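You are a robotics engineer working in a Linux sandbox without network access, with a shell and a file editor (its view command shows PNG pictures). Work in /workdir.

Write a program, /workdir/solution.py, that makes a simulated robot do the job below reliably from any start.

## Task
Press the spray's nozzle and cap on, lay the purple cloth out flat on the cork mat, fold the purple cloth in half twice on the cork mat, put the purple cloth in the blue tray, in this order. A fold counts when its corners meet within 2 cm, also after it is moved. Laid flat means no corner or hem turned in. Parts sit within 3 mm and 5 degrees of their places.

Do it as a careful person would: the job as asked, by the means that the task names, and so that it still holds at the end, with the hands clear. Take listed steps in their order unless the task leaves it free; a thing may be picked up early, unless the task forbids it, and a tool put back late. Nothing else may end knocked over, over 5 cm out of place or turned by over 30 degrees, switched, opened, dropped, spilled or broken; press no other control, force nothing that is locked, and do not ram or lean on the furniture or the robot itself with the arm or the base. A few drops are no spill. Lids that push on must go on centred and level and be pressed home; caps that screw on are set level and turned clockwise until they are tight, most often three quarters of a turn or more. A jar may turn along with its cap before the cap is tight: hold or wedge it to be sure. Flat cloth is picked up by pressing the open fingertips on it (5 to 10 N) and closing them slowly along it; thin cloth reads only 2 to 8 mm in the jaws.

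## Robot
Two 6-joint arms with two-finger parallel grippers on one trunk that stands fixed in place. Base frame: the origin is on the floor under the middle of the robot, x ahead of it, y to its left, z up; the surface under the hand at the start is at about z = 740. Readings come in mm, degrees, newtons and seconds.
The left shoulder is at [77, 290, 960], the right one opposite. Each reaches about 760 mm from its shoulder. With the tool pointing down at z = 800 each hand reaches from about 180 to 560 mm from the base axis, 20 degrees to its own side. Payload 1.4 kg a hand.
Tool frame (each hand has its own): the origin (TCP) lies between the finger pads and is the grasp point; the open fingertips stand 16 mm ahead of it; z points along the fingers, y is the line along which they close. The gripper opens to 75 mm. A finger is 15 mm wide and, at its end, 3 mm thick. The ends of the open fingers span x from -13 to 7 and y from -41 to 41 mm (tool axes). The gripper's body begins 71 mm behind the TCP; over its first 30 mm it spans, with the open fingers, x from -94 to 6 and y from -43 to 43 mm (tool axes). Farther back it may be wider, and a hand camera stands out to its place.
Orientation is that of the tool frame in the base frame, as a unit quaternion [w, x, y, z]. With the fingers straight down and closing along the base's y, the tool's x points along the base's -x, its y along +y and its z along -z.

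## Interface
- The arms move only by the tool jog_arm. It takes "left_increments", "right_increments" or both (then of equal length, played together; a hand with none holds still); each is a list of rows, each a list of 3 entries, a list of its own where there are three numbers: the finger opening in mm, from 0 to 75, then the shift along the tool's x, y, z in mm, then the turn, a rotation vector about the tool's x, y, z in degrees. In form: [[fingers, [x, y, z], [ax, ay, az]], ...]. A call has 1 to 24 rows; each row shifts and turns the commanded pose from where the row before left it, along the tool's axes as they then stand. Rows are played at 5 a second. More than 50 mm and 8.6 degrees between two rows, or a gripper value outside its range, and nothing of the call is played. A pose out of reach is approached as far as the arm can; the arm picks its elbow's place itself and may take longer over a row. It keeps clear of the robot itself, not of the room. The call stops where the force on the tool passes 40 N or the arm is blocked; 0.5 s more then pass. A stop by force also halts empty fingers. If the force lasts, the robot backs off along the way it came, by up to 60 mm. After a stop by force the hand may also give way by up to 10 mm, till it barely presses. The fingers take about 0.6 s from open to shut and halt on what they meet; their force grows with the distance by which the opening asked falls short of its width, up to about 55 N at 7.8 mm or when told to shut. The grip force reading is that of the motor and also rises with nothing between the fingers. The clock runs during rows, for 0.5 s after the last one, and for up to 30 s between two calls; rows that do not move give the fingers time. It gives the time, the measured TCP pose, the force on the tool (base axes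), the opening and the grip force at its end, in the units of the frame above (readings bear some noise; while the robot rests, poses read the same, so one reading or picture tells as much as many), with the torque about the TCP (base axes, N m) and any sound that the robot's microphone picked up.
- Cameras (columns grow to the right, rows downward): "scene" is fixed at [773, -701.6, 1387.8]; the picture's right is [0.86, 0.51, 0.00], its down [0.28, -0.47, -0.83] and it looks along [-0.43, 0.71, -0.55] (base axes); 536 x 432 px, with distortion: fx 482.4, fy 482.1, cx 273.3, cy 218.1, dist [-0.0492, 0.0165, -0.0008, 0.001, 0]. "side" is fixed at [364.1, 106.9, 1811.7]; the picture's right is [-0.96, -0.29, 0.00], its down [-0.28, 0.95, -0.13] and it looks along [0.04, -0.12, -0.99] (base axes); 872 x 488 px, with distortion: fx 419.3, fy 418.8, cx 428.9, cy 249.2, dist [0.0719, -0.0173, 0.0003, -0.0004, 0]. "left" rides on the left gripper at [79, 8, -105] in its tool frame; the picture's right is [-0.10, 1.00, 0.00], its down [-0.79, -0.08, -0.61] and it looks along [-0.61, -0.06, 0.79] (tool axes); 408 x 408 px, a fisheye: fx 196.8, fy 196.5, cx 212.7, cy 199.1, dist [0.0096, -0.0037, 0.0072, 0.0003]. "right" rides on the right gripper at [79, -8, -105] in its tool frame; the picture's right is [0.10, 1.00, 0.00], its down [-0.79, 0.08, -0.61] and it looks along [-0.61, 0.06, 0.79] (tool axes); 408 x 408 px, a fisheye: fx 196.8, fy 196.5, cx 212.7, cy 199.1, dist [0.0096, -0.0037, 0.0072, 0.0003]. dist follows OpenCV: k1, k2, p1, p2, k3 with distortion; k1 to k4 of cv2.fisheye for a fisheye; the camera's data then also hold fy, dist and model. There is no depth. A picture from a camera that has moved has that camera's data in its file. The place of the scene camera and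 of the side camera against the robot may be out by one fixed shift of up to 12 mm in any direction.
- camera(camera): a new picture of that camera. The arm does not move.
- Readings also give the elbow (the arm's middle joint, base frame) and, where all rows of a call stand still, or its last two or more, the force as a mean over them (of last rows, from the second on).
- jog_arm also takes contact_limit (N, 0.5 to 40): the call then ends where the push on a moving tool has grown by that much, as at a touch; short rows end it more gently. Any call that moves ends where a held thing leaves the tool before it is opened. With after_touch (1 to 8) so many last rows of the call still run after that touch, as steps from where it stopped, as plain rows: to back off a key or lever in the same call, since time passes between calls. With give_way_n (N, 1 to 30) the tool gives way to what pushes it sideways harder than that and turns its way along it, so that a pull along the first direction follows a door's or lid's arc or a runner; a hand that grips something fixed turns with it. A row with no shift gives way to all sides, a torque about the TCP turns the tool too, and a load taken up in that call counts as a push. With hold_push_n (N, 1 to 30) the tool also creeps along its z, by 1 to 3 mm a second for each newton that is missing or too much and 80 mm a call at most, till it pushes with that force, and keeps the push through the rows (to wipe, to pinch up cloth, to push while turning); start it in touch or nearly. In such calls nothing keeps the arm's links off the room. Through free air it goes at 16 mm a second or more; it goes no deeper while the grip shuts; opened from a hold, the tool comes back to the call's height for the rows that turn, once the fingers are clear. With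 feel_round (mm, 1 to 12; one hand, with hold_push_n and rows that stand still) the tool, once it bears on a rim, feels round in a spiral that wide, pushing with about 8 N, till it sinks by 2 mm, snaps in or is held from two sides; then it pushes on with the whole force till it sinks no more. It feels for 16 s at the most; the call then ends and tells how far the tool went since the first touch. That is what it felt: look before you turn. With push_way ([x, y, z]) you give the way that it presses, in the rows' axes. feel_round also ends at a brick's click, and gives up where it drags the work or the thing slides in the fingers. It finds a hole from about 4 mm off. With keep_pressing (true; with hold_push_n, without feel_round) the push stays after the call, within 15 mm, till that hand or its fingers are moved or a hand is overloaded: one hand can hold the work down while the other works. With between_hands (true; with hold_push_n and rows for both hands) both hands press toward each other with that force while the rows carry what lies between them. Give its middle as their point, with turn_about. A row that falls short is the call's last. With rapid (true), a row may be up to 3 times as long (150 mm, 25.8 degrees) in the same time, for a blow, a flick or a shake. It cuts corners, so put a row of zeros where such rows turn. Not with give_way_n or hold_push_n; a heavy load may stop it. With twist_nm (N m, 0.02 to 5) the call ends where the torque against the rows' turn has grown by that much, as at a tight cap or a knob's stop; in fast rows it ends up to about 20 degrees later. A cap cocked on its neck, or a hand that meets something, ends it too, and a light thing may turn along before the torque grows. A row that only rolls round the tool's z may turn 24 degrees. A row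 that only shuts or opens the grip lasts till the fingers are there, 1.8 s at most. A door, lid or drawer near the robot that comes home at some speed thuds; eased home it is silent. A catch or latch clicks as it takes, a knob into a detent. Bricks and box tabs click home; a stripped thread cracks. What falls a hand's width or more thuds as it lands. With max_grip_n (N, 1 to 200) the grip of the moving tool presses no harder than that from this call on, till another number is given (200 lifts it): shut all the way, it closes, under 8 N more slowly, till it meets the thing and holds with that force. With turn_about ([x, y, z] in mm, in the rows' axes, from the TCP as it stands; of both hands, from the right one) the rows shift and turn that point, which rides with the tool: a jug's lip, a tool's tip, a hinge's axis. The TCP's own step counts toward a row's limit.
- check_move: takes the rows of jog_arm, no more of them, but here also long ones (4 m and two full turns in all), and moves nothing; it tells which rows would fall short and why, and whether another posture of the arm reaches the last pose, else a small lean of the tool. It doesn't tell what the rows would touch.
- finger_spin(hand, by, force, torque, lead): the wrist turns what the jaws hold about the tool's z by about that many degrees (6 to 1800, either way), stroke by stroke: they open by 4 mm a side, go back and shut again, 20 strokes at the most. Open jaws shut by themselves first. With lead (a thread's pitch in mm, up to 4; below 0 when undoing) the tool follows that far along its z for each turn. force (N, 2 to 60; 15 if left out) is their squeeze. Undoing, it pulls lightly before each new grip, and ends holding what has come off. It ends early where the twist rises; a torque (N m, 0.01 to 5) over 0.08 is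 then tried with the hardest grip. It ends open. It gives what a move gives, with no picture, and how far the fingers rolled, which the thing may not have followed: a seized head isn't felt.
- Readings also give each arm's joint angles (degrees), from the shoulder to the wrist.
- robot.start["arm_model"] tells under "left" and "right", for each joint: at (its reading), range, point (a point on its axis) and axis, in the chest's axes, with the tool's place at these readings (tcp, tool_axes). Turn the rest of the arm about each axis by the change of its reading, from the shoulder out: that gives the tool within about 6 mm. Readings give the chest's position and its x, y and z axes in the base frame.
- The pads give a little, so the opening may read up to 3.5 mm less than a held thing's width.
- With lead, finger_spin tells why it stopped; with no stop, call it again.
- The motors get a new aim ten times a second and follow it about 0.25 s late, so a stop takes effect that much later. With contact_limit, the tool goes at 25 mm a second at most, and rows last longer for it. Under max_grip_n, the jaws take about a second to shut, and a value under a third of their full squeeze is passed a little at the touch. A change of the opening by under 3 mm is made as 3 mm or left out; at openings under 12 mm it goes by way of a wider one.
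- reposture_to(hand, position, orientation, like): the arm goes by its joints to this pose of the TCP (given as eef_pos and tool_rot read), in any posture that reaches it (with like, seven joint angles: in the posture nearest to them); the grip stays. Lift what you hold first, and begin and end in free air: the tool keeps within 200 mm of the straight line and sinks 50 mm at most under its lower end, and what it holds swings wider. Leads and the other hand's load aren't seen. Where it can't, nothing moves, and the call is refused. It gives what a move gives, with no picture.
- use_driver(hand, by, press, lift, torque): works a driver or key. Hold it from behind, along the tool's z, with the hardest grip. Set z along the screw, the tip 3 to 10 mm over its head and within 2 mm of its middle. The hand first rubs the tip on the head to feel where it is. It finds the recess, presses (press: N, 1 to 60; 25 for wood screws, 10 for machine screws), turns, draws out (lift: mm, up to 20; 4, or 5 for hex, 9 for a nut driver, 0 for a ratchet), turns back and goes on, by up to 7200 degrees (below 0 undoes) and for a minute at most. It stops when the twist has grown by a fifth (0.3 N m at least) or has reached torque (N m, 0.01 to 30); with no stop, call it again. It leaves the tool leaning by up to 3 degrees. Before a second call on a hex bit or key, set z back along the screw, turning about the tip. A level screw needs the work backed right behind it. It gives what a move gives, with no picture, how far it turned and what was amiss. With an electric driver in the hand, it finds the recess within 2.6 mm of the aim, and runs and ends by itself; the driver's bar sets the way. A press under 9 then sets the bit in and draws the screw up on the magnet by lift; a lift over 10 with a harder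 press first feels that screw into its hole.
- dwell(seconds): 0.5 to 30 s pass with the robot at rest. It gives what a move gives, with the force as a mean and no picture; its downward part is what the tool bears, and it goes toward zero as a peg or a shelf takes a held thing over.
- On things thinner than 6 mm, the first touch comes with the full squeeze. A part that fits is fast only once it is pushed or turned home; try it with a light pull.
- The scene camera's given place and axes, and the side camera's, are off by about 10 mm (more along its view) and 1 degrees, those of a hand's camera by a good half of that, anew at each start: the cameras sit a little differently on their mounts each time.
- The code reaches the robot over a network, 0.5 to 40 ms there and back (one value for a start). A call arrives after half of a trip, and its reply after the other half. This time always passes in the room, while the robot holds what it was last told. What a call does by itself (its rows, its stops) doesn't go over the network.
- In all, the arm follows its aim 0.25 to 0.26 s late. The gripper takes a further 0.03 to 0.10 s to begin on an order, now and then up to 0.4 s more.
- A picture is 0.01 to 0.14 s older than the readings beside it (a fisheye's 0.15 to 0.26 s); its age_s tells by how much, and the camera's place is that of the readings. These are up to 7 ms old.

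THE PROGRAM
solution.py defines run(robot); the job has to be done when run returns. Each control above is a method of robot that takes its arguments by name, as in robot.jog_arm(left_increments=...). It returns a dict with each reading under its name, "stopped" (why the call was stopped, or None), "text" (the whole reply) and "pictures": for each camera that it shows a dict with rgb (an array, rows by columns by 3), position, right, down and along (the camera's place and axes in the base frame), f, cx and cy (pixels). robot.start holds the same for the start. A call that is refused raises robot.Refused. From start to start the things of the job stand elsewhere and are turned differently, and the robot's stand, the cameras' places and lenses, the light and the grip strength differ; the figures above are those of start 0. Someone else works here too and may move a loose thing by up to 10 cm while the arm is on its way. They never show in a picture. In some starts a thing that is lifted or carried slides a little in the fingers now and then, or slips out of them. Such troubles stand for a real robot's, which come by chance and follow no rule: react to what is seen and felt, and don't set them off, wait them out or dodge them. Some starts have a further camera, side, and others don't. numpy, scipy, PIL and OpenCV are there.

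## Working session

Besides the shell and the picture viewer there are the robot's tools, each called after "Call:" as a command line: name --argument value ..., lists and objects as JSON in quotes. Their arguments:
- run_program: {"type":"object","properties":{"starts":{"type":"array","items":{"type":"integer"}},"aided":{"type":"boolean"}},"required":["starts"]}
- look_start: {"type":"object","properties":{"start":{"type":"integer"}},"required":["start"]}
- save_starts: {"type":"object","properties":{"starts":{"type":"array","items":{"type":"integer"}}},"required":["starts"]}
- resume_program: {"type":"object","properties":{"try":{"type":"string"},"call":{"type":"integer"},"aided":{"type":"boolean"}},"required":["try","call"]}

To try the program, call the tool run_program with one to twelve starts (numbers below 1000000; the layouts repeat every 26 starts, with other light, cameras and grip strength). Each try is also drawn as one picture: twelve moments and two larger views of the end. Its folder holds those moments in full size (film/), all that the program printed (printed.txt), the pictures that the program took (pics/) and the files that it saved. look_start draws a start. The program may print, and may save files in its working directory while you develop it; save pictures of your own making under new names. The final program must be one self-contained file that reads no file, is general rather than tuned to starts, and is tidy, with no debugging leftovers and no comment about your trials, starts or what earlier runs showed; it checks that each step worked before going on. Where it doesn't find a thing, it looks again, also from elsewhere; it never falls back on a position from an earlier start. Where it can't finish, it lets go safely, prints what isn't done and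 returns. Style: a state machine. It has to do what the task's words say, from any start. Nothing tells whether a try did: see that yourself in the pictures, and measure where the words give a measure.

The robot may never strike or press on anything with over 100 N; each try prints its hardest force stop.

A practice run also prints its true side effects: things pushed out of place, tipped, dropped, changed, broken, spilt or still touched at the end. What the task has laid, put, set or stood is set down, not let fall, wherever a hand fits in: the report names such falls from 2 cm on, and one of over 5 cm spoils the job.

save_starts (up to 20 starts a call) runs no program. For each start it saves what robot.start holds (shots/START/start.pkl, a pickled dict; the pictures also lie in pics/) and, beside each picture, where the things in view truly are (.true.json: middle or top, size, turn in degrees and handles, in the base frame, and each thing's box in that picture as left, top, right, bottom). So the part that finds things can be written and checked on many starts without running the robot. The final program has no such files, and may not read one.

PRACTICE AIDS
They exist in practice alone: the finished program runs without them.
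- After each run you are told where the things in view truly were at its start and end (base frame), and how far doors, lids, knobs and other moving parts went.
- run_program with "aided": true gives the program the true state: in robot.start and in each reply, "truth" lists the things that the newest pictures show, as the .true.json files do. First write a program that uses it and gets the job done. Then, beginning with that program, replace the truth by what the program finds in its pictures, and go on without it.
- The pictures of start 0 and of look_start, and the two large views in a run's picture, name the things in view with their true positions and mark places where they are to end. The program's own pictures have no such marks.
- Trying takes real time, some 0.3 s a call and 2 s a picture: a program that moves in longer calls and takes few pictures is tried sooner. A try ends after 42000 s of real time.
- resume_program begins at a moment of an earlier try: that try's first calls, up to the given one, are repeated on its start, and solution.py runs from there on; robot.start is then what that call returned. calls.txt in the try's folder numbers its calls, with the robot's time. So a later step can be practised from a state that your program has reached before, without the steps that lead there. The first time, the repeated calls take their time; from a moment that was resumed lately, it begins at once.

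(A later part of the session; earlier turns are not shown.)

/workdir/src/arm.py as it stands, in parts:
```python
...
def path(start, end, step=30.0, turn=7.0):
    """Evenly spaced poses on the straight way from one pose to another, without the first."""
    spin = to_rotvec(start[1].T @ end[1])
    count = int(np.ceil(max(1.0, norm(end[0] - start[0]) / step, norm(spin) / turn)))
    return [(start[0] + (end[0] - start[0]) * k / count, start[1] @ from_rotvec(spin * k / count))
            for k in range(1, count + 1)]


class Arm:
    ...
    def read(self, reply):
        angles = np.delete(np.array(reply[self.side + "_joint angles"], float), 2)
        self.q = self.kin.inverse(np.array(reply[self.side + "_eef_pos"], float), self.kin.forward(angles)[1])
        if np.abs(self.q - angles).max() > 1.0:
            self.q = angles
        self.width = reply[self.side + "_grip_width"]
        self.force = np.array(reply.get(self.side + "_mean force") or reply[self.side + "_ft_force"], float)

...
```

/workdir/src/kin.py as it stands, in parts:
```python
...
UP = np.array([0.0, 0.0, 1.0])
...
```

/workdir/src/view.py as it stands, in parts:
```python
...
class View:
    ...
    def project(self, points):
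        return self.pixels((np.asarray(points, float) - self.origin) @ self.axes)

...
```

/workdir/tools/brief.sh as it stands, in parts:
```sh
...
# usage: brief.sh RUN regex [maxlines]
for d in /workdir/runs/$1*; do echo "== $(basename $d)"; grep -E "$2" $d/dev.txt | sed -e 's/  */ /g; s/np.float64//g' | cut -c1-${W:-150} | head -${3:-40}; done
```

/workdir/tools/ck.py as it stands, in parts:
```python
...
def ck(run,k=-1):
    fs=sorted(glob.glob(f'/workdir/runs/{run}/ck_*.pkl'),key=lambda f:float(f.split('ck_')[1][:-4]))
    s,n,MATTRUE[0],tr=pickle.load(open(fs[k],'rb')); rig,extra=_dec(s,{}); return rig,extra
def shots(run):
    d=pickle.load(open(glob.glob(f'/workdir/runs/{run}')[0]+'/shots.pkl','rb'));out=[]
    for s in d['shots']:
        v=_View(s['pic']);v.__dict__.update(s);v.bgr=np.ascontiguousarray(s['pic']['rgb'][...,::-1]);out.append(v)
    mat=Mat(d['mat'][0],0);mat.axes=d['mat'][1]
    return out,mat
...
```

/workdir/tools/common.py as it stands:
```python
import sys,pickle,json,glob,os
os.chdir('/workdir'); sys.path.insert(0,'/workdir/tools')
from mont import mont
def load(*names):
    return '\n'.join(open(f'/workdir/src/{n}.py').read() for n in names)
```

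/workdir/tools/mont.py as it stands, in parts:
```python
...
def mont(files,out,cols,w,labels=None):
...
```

View /workdir/view/t.png

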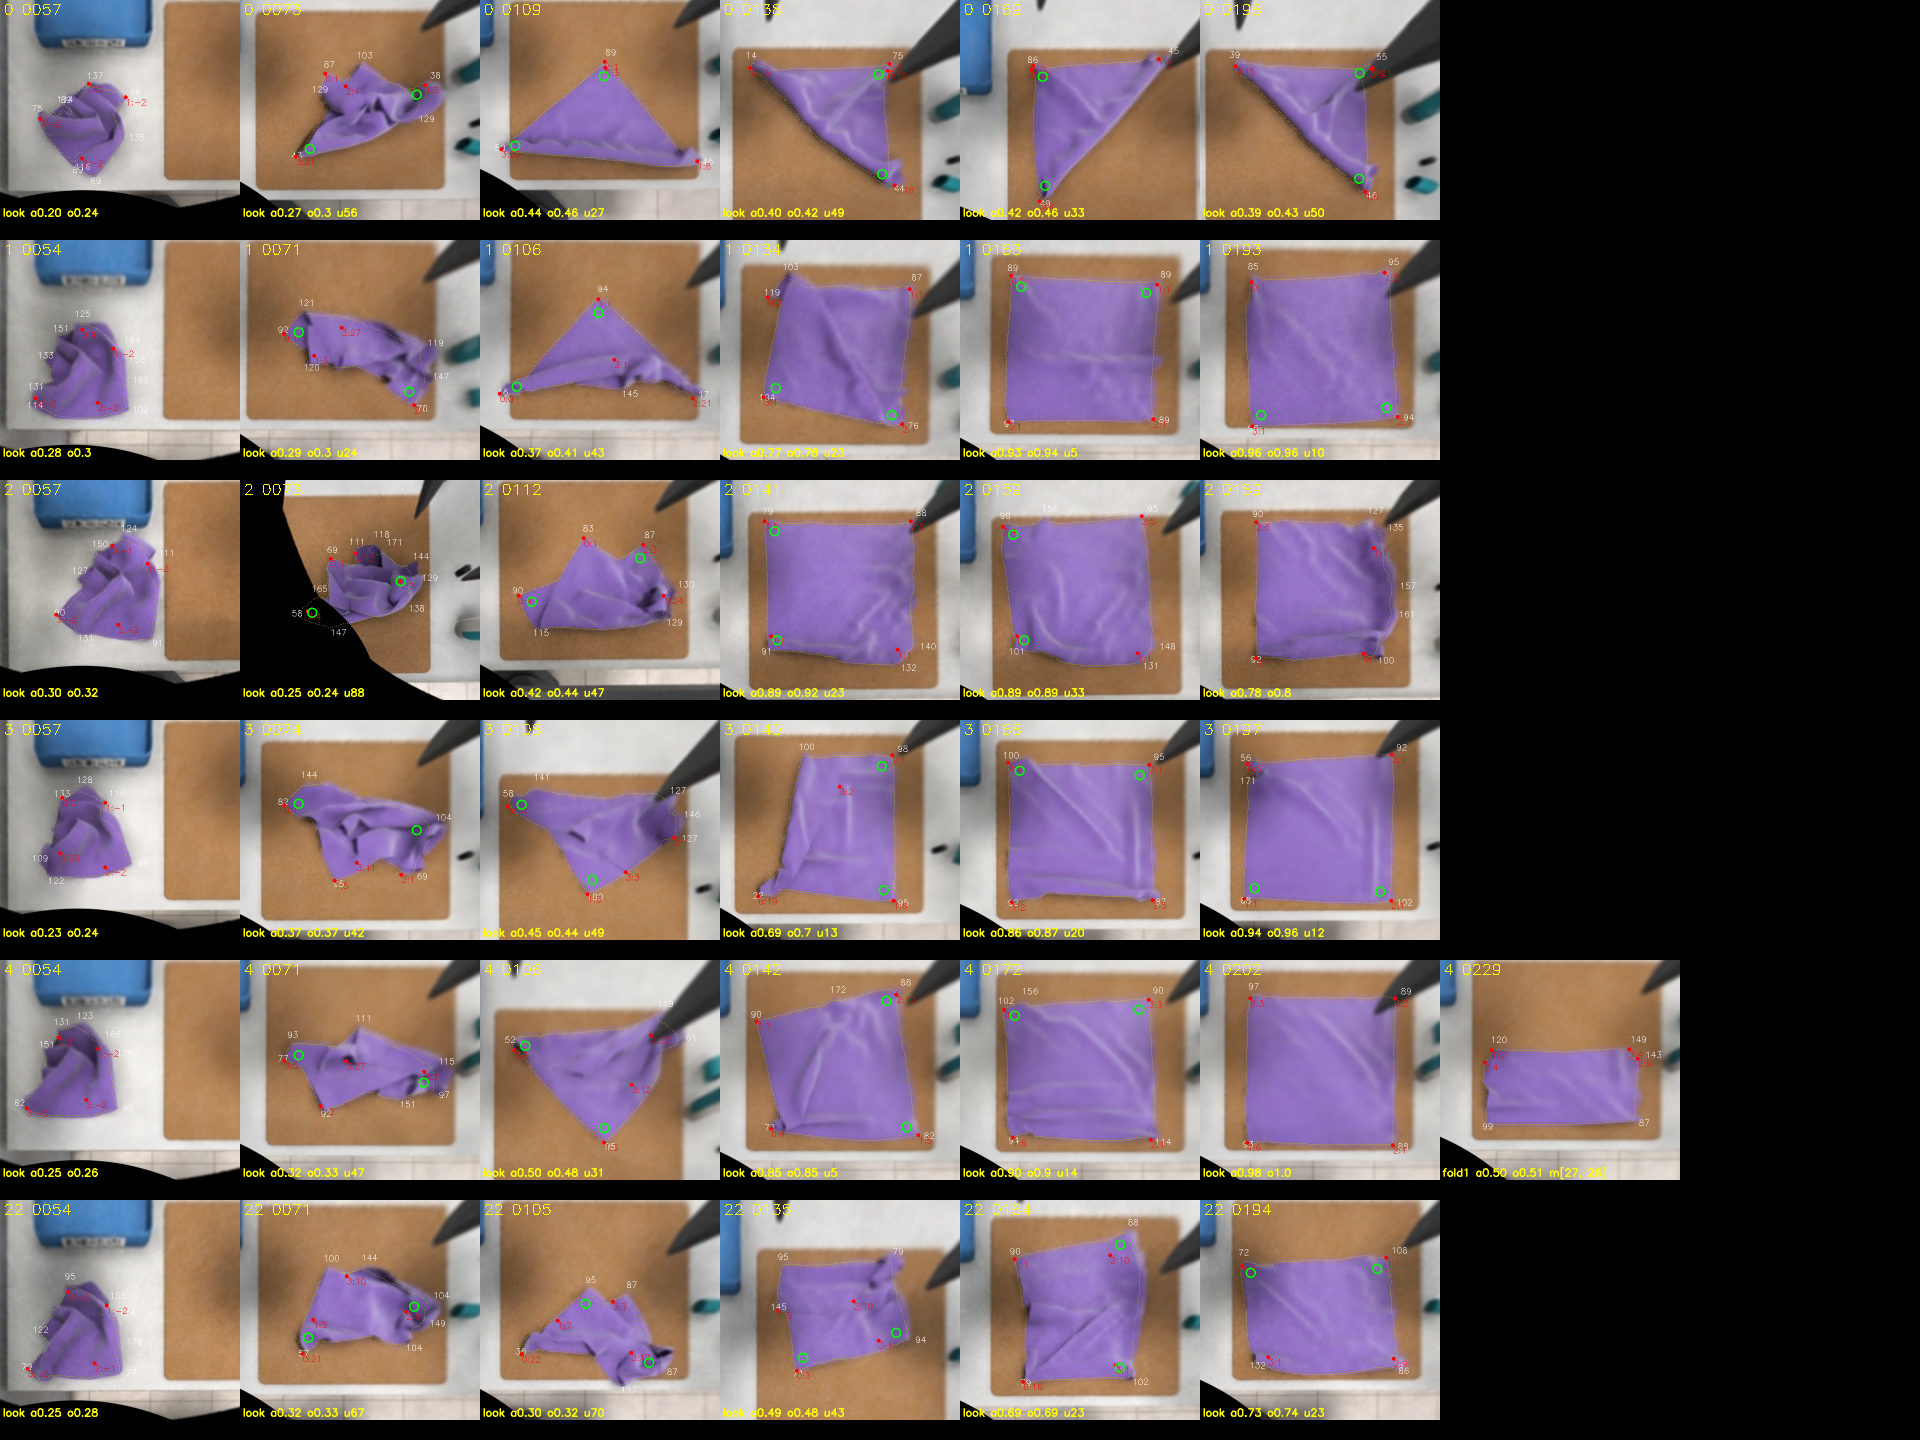

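```bash
cd /workdir && ls -l --time-style=+%H:%M runs/026_start*/dev.txt runs/026_start4/{solution.py,top*} | awk '{print $6,$7}' | tr '\n' ' '; echo; sed -n '/^\[142\]/,$p' runs/026_start4/dev.txt | sed -e 's/  */ /g; s/np.float64//g' | cut -c1-200 | grep -v TEXT
```

```text
18:15 runs/026_start0/dev.txt 18:14 runs/026_start1/dev.txt 18:11 runs/026_start2/dev.txt 18:18 runs/026_start22/dev.txt 18:15 runs/026_start3/dev.txt 18:15 runs/026_start4/dev.txt 17:50 runs/026_start4/solution.py 17:51 runs/026_start4/top_0054.png 17:54 runs/026_start4/top_0071.png 18:00 runs/026_start4/top_0106.png 18:05 runs/026_start4/top_0142.png 18:09 runs/026_start4/top_0172.png 18:12 runs/026_start4/top_0202.png 18:15 runs/026_start4/top_0229.png 
[142] QUAD look area 0.85 sides [312.5 280.6 232.3 276.3] gaps [12.7 6.4 0.4 7.2] wob 13.2
[142] TRUE look 0.85 top 764.0 sides [294. 285. 284. 217.] z [ 4. 5. 12. 3.]
[142] STATE spread_cloth 199.7
[142] choose 5 [(1, 29), (2, 26)]
[146] hover left (-67, 40) 0.0
[148] hover right (7, 40) 0.0
[151] pinch [('l', [23.6, -5.0, -0.7], 2.6, (6.2)), ('r', [2.8, 2.6, -0.4], 7.2, (8.1))]
[153] stretch 244.6 238.28 1.11
[154] stretch 252.64 245.32 1.37
[155] stretch 260.68 251.57 1.5
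[156] stretch 268.71 254.35 2.76
[157] stretch 272.75 255.51 2.95
[158] stretch 276.79 256.32 2.51
[159] stretch 280.82 257.73 3.78
[161] spy hang [[707, 118, 821], [700, 63, 1048], [722, -180, 1045], [716, -166, 798]]
[163] laid -1.0 101.65 237.86 277.82 [((-169, 43), (-127, 30)), ((-94, 42), (-82, 35))]
[165] spy laid [[638, 118, 750], [405, 70, 766], [407, -180, 750], [659, -170, 746]]
[167] STATE look_at_cloth 245.4
[172] QUAD look area 0.9 sides [284.9 290.1 259.2 294.5] gaps [11.7 4.1 3.5 6.2] wob 8.6
[172] TRUE look 0.9 top 759.0 sides [257. 276. 280. 290.] z [7. 6. 1. 3.]
[172] STATE spread_cloth 251.3
[172] choose 14 [(0, 25), (3, 27)]
[176] hover left (-14, 35) 0.01
[178] hover right (-7, 35) 0.0
[181] pinch [('l', [9.6, -16.0, -1.0], 1.9, (6.8)), ('r', [6.2, 14.3, -0.8], 2.0, (6.2))]
[183] stretch 226.49 225.6 1.23
[184] stretch 234.53 233.82 1.64
[185] stretch 242.57 235.92 2.58
[186] stretch 246.61 237.22 2.86
[187] stretch 250.64 238.48 3.32
[188] stretch 254.68 239.0 3.45
[189] stretch 258.72 239.87 4.39
[191] spy hang [[262, 66, 1064], [220, 64, 809], [238, -217, 839], [270, -171, 1050]]
[193] laid 1.0 2.47 218.48 255.72 [((-18, 38), (-14, 40)), ((-9, 38), (-7, 40))]
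[195] spy laid [[630, 69, 744], [360, 96, 749], [360, -196, 744], [643, -177, 744]]
[197] STATE look_at_cloth 294.5
[202] QUAD look area 0.98 sides [294.9 294.2 290.5 294.6] gaps [3.2 2.3 7.3 4.8] wob 5.5
[202] TRUE look 1.0 top 751.0 sides [289. 291. 294. 290.] z [3. 6. 1. 2.]
[203] CHECKPOINT fold_first t 299.7 call 203
[203] STATE fold_first 299.7
[207] hover left (-90, 20) 0.0
[209] hover right (89, 10) 0.0
[209] halves left 147.5 146.5
[209] halves right 148.5 144.5
[212] pinch [('l', [2.3, -0.8, 0.3], 2.2, (6.39)), ('r', [-0.3, -3.0, 0.3], 2.3, (7.12))]
[214] halves left 107.5 126.0
[216] halves right 131.5 199.5
[216] crease [-18.5, -68.0]
[219] spy fold [[579, 102, 767], [575, 88, 744], [581, -202, 766], [601, -185, 750]]
[222] spy fold [[509, 111, 747], [533, 95, 745], [516, -197, 748], [534, -180, 747]]
[229] QUAD fold1 area 0.5 sides [145.3 302.6 148.7 299. ] gaps [ 6.2 15.9 12.8 5.6] wob 12.9
[229] TRUE fold1 0.51 top 763.0 sides [ 28. 292. 26. 289.] z [4. 2. 5. 4.]
[229] MISS1 lean 25.0 [[-24.0, 14.0, 2.0], [19.0, 18.0, -1.0]]
[230] CHECKPOINT fold_second t 336.3 call 230
[230] END {'finding the mat': 1, 'laying the cloth flat': 6}
```

```bash
cd /workdir && cat > /tmp/a.py <<'E'
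import sys; sys.path.insert(0,'/workdir/tools')
exec(open('/workdir/tools/ck.py').read())
V,mat=shots('026_start4')
ims=[];lab=[]
for v in V:
    if v.n>=183 and (v.tag or 203<v.n<224):
        im=v.bgr
        if not v.fisheye:
            u,w=np.int32(v.project(mat.centre+UP*110)); im=im[max(w-150,0):w+130,u-140:u+140]
        ims.append(im); lab.append(f"{v.n} {v.tag}")
mont(ims,'/workdir/view/a.png',4,440,lab)
E
python3 /tmp/a.py
```

```text
(no output)
```

View /workdir/view/a.png

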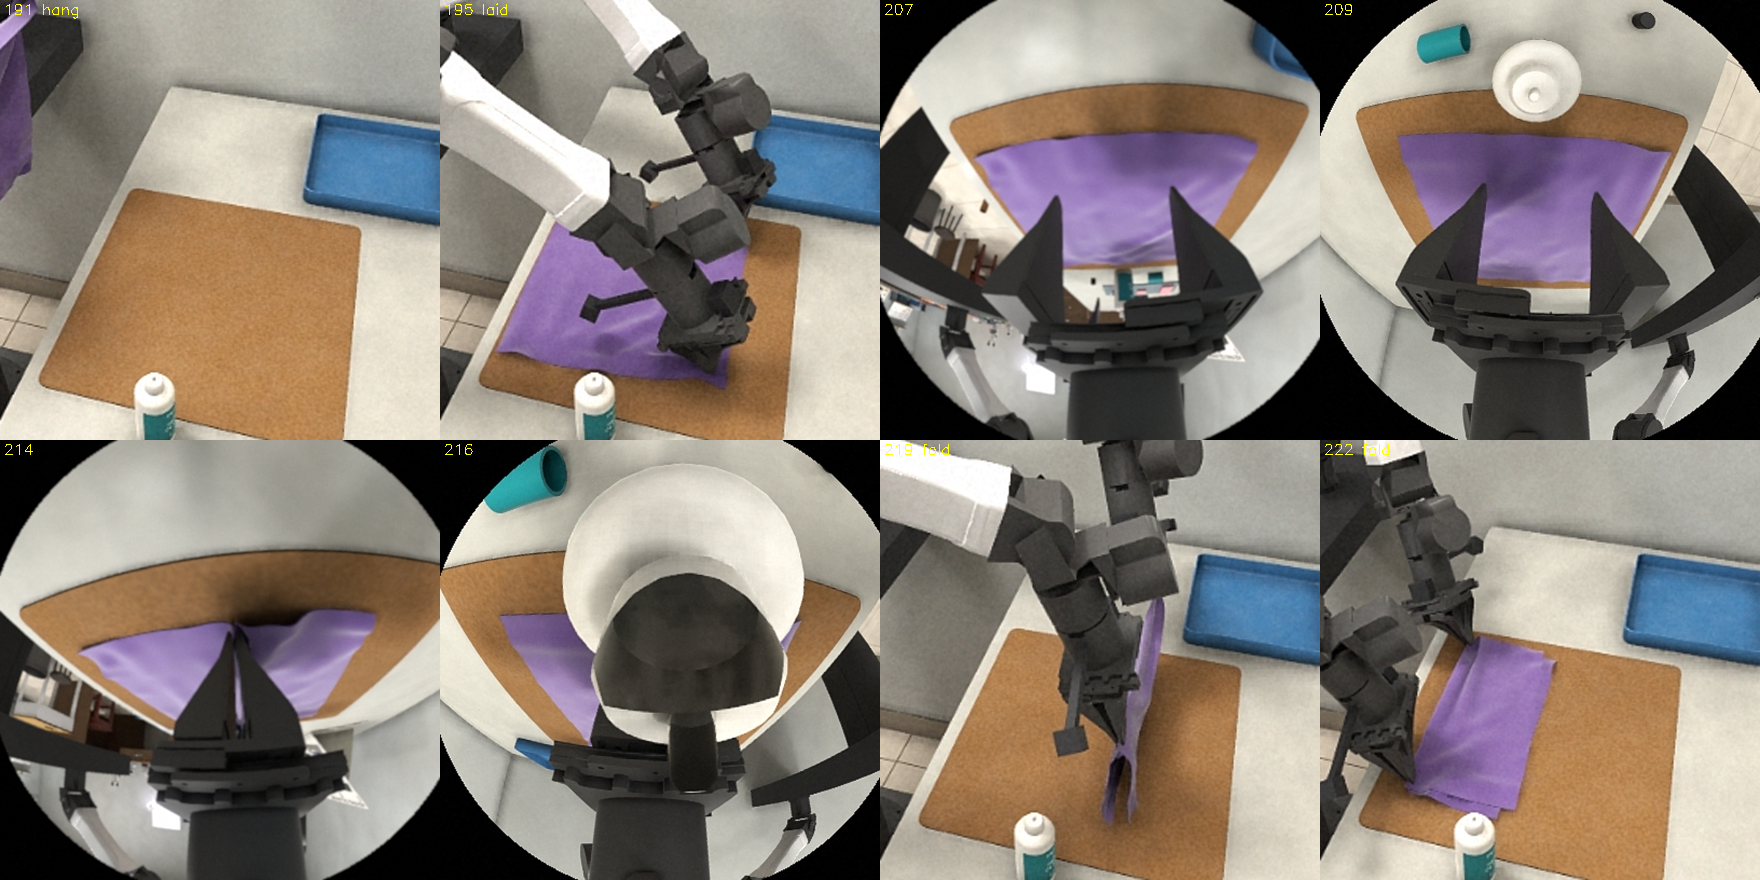

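```bash
cd /workdir && ls && wc -l src/*.py && cat tools/dev.sh
```

```text
__pycache__
pics
runs
shots
solution.py
src
start0
tools
view
   187 src/arm.py
    42 src/arm0.py
   223 src/calib.py
   294 src/cloth.py
   105 src/clothsee.py
    96 src/dev.py
    14 src/dev0.py
    42 src/exp_base.py
    26 src/exp_job.py
    47 src/exp_mount.py
     7 src/exp_spray.py
   224 src/job.py
   138 src/kin.py
   182 src/parts.py
   153 src/plan.py
   247 src/spray.py
    70 src/view.py
  2097 total
#!/bin/bash
# usage: dev.sh "python settings"   (dev build of the state machine)
cd /workdir; (cat src/kin.py src/view.py src/calib.py src/arm.py src/plan.py src/parts.py src/spray.py src/clothsee.py src/cloth.py src/job.py src/dev.py src/exp_base.py src/exp_job.py; echo "STOP=();CHECK=()"; echo "$1") > solution.py; python3 -m py_compile solution.py
```

```bash
cd /workdir && cat src/cloth.py
```

```text
# ---------------------------------------------------------------- handling the cloth

EMPTY = 0.8


def survey(rig):
    """The cloth's outline, seen from above by both hands' cameras, which follow it if it lies off the mat's middle."""
    centre, aside = rig.mat.centre, 0.0
    plan = TopMap(centre - [260.0, 400.0, 0.0], centre + [340.0, 520.0, 0.0])
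    for further in (150.0, -70.0, None):
        poses = {arm: (vec(min(centre[0] - 90.0, 410.0), centre[1] + arm.kin.sign * 150.0 + aside, 1010.0),
                       tool_axes(aside / 6.0 - arm.kin.sign * 25.0, 22.0)) for arm in rig.arms}
        glide(rig, poses, {arm: [OPEN] for arm in rig.arms})
        views = [arm.look() for arm in rig.arms]
        round_brush = cv2.getStructuringElement(cv2.MORPH_ELLIPSE, (9, 9))
        patches = blobs(cv2.morphologyEx(cloth_map(views, plan).astype(np.uint8), cv2.MORPH_CLOSE, round_brush), 4000)
        if patches:
            found = Outline(patches[0], plan)
            further = np.clip(found.centre[1] - centre[1], -70.0, 150.0)
            if abs(further - aside) < 120.0:
                found.views, found.plan, found.mask = views, plan, patches[0]
                return found
        if further is None:
            break
        aside = further
    raise Failed("the cloth is not to be seen")


def pinch_postures(spots, weight):
    """Postures for pinching at spots, with the jaws as near as may be to a direction for each, and their cost."""
    costs = {arm: weight * np.abs(wrap(2.0 * (YAWS + 90.0 - heading(jaws)))) / 2.0 + 0.7 * np.abs(TILTS - 10.0)
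             + 0.15 * np.abs(wrap(YAWS - outward(arm, tip))) for arm, (tip, jaws) in spots.items()}
    return best_postures({arm: spot[0] for arm, spot in spots.items()}, dict.fromkeys(spots, POSTURES), costs, (0.0, 70.0))


def hover(rig, seen, tips, postures):
    """Bring the hands over spots of the cloth and check that it still lies as it was seen. Returns the hands' views."""
    goals = {arm: tip_pose(tips[arm] + UP * 115.0, postures[arm]) if arm in tips else home(arm) for arm in rig.arms}
    glide(rig, goals)
    rig.play({arm: path(arm.aimed, tip_pose(tips[arm] + UP * 70.0, postures[arm])) for arm in tips})
    views = {}
    for arm, tip in tips.items():
        view = views[arm] = arm.look()
        view.origin, view.axes = arm.model.camera(arm.q)
        near = (norm(seen.plan.xy - tip[:2]) < 70.0) & (ndimage.distance_transform_edt(seen.mask) > 8.0)
        missing = np.mean(seen.plan.of(view, bare(view.image), MAT_Z + 2.0)[near] > 0.5)
        log('   hover', arm.side, yt(postures[arm]), round(float(missing), 2))
        if missing > 0.15:
            raise Failed("the cloth is not where it was seen")
    return views


def stroke(rig, shifts, openings, push):
    """Press the fingertips down, then move the fingers from one opening to another while the hands shift."""
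    wait, rows = 9, 7
    poses = {arm: [None] * wait + [(arm.aimed[0] + shift * k / rows, arm.aimed[1]) for k in range(1, rows + 1)] + [None]
             for arm, shift in shifts.items()}
    grips = [openings[0]] * wait + list(np.linspace(*openings, rows + 1)[1:])
    down = unit(np.mean([arm.axes.T @ -UP for arm in shifts], axis=0))
    rig.play(poses, dict.fromkeys(shifts, grips), hold_push_n=push, push_way=down.tolist())


def pinch(rig, tips, postures, opening, push=6.0, shifts=None):
    """Pinch the cloth up at spots, with all hands at once."""
    goals = {arm: tip_pose(tips[arm] - 7.0 * at_height(postures[arm][:, 2], 0.0) + UP * 12.0, postures[arm]) for arm in tips}
    rig.play({arm: path(arm.aimed, goals[arm], 15.0) + [None] for arm in tips}, dict.fromkeys(tips, [opening]))
    settle(rig, goals)
    stroke(rig, shifts or dict.fromkeys(tips, np.zeros(3)), (opening, 0.0), push)
    log('   pinch', [(arm.side[0], (tip_of(arm.pose) - tips[arm]).round(1).tolist(), arm.width, arm.force[2]) for arm in tips])


def settle(rig, goals):
    """Work off what the soft joints have left of a move."""
    fixes = {arm: (arm.aimed[0] + 0.85 * (point - arm.point), from_rotvec(0.7 * to_rotvec(axes @ arm.axes.T)) @ arm.aimed[1])
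             for arm, (point, axes) in goals.items()}
    rig.play({arm: [fix, None] for arm, fix in fixes.items()})


def rise(rig, arms, by=UP * 70.0):
    rig.play({arm: path(arm.pose, (arm.point + by, arm.axes), 12.0) for arm in arms})


def release(rig, arms, opening=40.0):
    rig.play(dict.fromkeys(arms, [None] * 4), dict.fromkeys(arms, np.linspace(0.0, opening, 5)[1:]))
    rise(rig, arms)


def holding(rig):
    return [arm for arm in rig.arms if arm.grip == 0.0 and arm.width > EMPTY]


def waypoints(stages, step=60.0):
    """Points at most a step apart on the straight ways between stages, without the first."""
    points = []
    for a, b in zip(stages, stages[1:]):
        count = int(np.ceil(max(np.abs(b - a).max(), 1.0) / step))
        points += [a + (b - a) * k / count for k in range(1, count + 1)]
    return points


def carry(rig, ways, wishes, step=22.0):
    """Lead the cloth along ways, and check that it stays in the hands."""
    poses, cost = plan_carry({arm: arm.aimed for arm in ways}, ways, wishes, step)
    if cost > 1000.0:
        raise Failed("the hands cannot follow the way that the cloth has to go")
    stopped = rig.play(poses)
    if stopped or set(holding(rig)) != set(ways):
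        raise Failed(f"the cloth was not carried all the way ({stopped or 'it left the fingers'})")


def work_place(rig):
    """Where the flat cloth's middle is to lie: all on the mat, and as handy as may be."""
    return rig.mat.centre + np.clip(vec(450.0, 0.0, MAT_Z) - rig.mat.centre, -12.0, 12.0)


def drape(rig, arm):
    """Let the cloth hang from one hand and draw it across the mat, so that its lowest corner trails."""
    tip, side = tip_of(arm.aimed), arm.kin.sign
    middle = vec(min(rig.mat.centre[0], 470.0), *rig.mat.centre[1:])
    way = waypoints([tip, at_height(tip, max(tip[2], MAT_Z + 120.0)), middle + vec(0.0, side * 290.0, 340.0),
                     middle + vec(0.0, side * -50.0, 40.0), middle + vec(0.0, side * -130.0, 16.0)])
    carry(rig, {arm: way}, {arm: [tool_axes(side * -45.0, 15.0)] * len(way)}, 26.0)
    release(rig, [arm])


def fetch(rig, seen, corners):
    """Take the first of some corners that a hand reaches well, and drape the cloth from it."""
    options = []
    for rank, corner in enumerate(corners):
        tip = corner.point + unit(corner.inward + unit(seen.centre - corner.point)) * 24.0
        for arm in rig.arms:
            postures, cost = pinch_postures({arm: (tip, np.cross(UP, corner.inward))}, 0.3)
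            options.append((cost + 40.0 * rank + 60.0 * (arm is rig.right), arm, tip, postures))
    cost, arm, tip, postures = min(options, key=lambda option: option[0])
    if cost > 1000.0:
        raise Failed("the cloth is out of reach")
    hover(rig, seen, {arm: tip}, postures)
    pinch(rig, {arm: tip}, postures, 52.0)
    if not holding(rig):
        raise Failed("the fingers did not get the cloth")
    drape(rig, arm)


class Span:
    """Both hands holding the cloth. A stage is the middle between them, their line's turn from the y axis and their distance."""

    def __init__(self, rig):
        self.rig = rig
        self.first = self.stage()
        self.axes = {arm: rot(2, -self.first[3]) @ arm.axes for arm in rig.arms}

    def stage(self):
        left, right = (tip_of(arm.aimed) for arm in self.rig.arms)
        return np.r_[(left + right) / 2.0, wrap(heading(left - right) - 90.0), norm((left - right)[:2])]

    def go(self, stages, step=22.0, lean=0.0):
        """Go through stages, leaning the hands about their line by the end."""
        scale = vec(1.0, 1.0, 1.0, 3.0, 1.0)
        way = [stage / scale for stage in waypoints([stage * scale for stage in [self.stage()] + stages])]
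        leans = np.linspace(0.0, lean, len(way) + 1)[1:]
        ways = {arm: [w[:3] + arm.kin.sign * w[4] / 2.0 * along(90.0 + w[3]) for w in way] for arm in self.axes}
        wishes = {arm: [rot(2, w[3]) @ rot(1, -more) @ axes for w, more in zip(way, leans)] for arm, axes in self.axes.items()}
        carry(self.rig, ways, wishes, step)

    def tension(self):
        left, right = self.rig.arms
        return float((right.force - left.force) @ unit(left.point - right.point)) / 2.0

    def stretch(self, most):
        """Draw the hands apart till the cloth is taut. Returns their distance."""
        stage, slack = self.stage(), None
        for _ in range(20):
            if stage[4] > most:
                break
            step = 4.0 if slack is not None and self.tension() > slack + 1.0 else 8.0
            out = along(90.0 + stage[3]) * step / 2.0
            self.rig.play({arm: [(arm.aimed[0] + arm.kin.sign * out, arm.aimed[1]), None, None] for arm in self.axes}, exact=True)
            stage = self.stage()
            log('      stretch', stage[4], norm(tip_of(self.rig.left.pose) - tip_of(self.rig.right.pose)), self.tension())
            slack = min(self.tension(), 1.5) if slack is None else slack
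            if self.tension() > slack + 2.5:
                break
        return stage[4] - 3.0


def hem_cost(seen, first, second):
    """How little the outline from one corner to another looks like a whole hem with clean corners."""
    chord = second.point - first.point
    stretch = seen.stretch(first.index, first.index + (second.index - first.index) % len(seen.points))
    bend = np.abs(np.cross(stretch - first.point, unit(chord))[:, 2]).max()
    length = 0.5 * max(SIDE - 6.0 - norm(chord), 0.0) + 1.5 * max(norm(chord) - SIDE - 6.0, 0.0)
    return length + 0.6 * bend + sum(0.3 * max(90.0 - c.angle, 0.0) + 0.6 * max(c.angle - 92.0, 0.0) for c in (first, second))


def choose_grips(rig, seen, last):
    """The two corners to spread the cloth from, other than those held last: spots and postures for the hands."""
    pairs = [(hem_cost(seen, a, b) + 60.0 * all(any(norm((c.point - p)[:2]) < 65.0 for p in last) for c in (a, b)), a, b)
             for a in seen.corners for b in seen.corners if norm(a.point - b.point) > 150.0]
    options = []
    for unlike, *pair in sorted(pairs, key=lambda pair: pair[0])[:5]:
        for corners in (pair, pair[::-1]):
            turn = abs(wrap(heading(corners[0].point - corners[1].point) - 90.0))
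            if turn < 115.0:
                spots = {arm: (c.point + c.inward * 26.0, np.cross(UP, c.inward)) for arm, c in zip(rig.arms, corners)}
                postures, cost = pinch_postures(spots, 0.3)
                options.append((unlike + 0.05 * (cost + turn) + 1000.0 * (cost > 1000.0), unlike,
                                {arm: spot[0] for arm, spot in spots.items()}, postures))
    cost, *best = min(options, key=lambda option: option[0], default=[1000.0])
    return best if cost < 1000.0 else None


def spread(rig, seen, tips, postures, opening=44.0):
    """Hang the cloth taut between both hands and lay it on the mat, the held edge leading. Returns where that edge ends."""
    def gathered(arm, axes, line):
        return 0.5 * opening * abs(axes[:, 1] @ line) * line

    hover(rig, seen, tips, postures)
    line = unit(tips[rig.left] - tips[rig.right])
    pinch(rig, tips, postures, opening, 6.0, {arm: -arm.kin.sign * gathered(arm, postures[arm], line) for arm in tips})
    if len(holding(rig)) < 2:
        release(rig, rig.arms, opening)
        raise Failed("the fingers did not get the cloth")
    span, place = Span(rig), work_place(rig)
    first = span.first
    way = -np.sign((seen.centre - first[:3]) @ along(first[3]))
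    end = place[0] + way * 112.0
    start = np.clip(end - way * 390.0, 240.0, 710.0)

    def stage(x, z):
        return vec(x, place[1], MAT_Z + z, 0.0, width)

    width = first[4]
    span.go([first + vec(0.0, 0.0, 110.0, 0.0, 0.0), stage(np.clip(first[0], 380.0, 500.0), 320.0)], 30.0)
    width = span.stretch(330.0)
    span.go([stage(start, 315.0)], 30.0)
    spy('hang')
    level = max(abs(end - start) - 275.0, 71.0)
    span.go([stage(start + way * 70.0, 240.0), stage(start + way * level, 240.0), stage(end - way * 35.0, 30.0), stage(end, 14.0)])
    level_postures, cost = best_postures({arm: tip_of(arm.aimed) for arm in tips}, dict.fromkeys(tips, POSTURES),
                                         {arm: angle_between(POSTURES, span.axes[arm]) + angle_between(POSTURES, arm.axes) for arm in tips})
    log('   laid', way, first[3], first[4], width, [(yt(span.axes[a]), yt(level_postures[a])) for a in tips])
    rig.play({arm: path(arm.aimed, tip_pose(tip_of(arm.aimed), level_postures[arm])) for arm in tips})
    spy('laid')
    shifts = {arm: arm.kin.sign * gathered(arm, arm.axes, along(90.0)) + way * gathered(arm, arm.axes, along(0.0)) for arm in tips}
    stroke(rig, shifts, (0.0, opening), 4.0)
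    ends = [tip_of(arm.pose) for arm in tips]
    rise(rig, rig.arms)
    return ends


def pinch_crease(rig, seen, tips, way, opening, push):
    """Pinch the cloth half way between its two ends along a way, and measure that the halves are of equal length."""
    def excess(arm, view, point):
        inward = unit(seen.centre - tips[arm]) * 20.0 if len(tips) == 2 else np.cross(UP, way) * 80.0
        point = at_height(point - (len(tips) == 1) * inward / 2.0, MAT_Z + 2.0 * (3 - len(tips)))
        ahead, behind = (reach_of(view, point, side * way, inward, (60.0, 200.0)) for side in (1.0, -1.0))
        log('      halves', arm.side, ahead, behind)
        return ahead - behind

    postures, cost = pinch_postures({arm: (tip, way) for arm, tip in tips.items()}, 3.0)
    if cost > 1000.0:
        raise Failed("the cloth's middle is out of reach")
    postures = {arm: rot(2, wrap(2.0 * (heading(way) - heading(axes[:, 1]))) / 2.0) @ axes for arm, axes in postures.items()}
    views = hover(rig, seen, tips, postures)
    tips = {arm: tip + way * np.clip(excess(arm, views[arm], tip) / 2.0, -8.0, 8.0) for arm, tip in tips.items()}
    for _ in range(1):
        pinch(rig, tips, postures, opening, push)
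        errors = {arm: excess(arm, arm.glimpse(), tip_of(arm.pose)) for arm in tips}
        log('   crease', [round(e, 1) for e in errors.values()])
    if len(holding(rig)) < len(tips):
        release(rig, list(tips), opening)
        raise Failed("the fingers did not get the cloth")


def fold(rig, arms, way, end, lean):
    """Lift the pinched crease till both halves hang, and lay them one on the other with the crease leading along a way to an end."""
    tips = {arm: tip_of(arm.aimed) for arm in arms}
    middle = np.mean(list(tips.values()), axis=0)
    across = unit(arms[0].axes[:, 1] * [1.0, 1.0, 0.0]) if len(arms) == 1 else np.cross(UP, unit(tips[arms[0]] - tips[arms[1]]))
    turn = wrap(2.0 * (heading(way) - heading(across))) / 2.0
    stages = [(at_height(middle, MAT_Z + 70.0), 0.0, 0.0), (at_height(middle, MAT_Z + 145.0), 0.0, 0.0)]
    lay = [(end - way * back + UP * height, turn, lean * share) for back, height, share in
           ((180.0, 143.0, 0.0), (135.0, 105.0, 0.3), (90.0, 85.0, 0.6), (55.0, 52.0, 0.9), (22.0, 22.0, 1.0), (0.0, 11.0, 1.0))]
    axes = {arm: arm.aimed[1] for arm in arms}
    for part in (stages + lay[:1], lay[1:]):
        ways = {arm: [point + rot(2, turn) @ at_height(tips[arm] - middle, 0.0) for point, turn, _ in part] for arm in arms}
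        wishes = {arm: [from_rotvec(np.cross(UP, way) * more) @ rot(2, turn) @ axes[arm] for _, turn, more in part] for arm in arms}
        carry(rig, ways, wishes, 14.0)
        rig.play({arms[0]: [None] * 3})
        spy('fold')
    rig.play(dict.fromkeys(arms, [None] * 3), dict.fromkeys(arms, [8.0, 16.0, 24.0]))
    rise(rig, arms, UP * 55.0 + way * 25.0)
```

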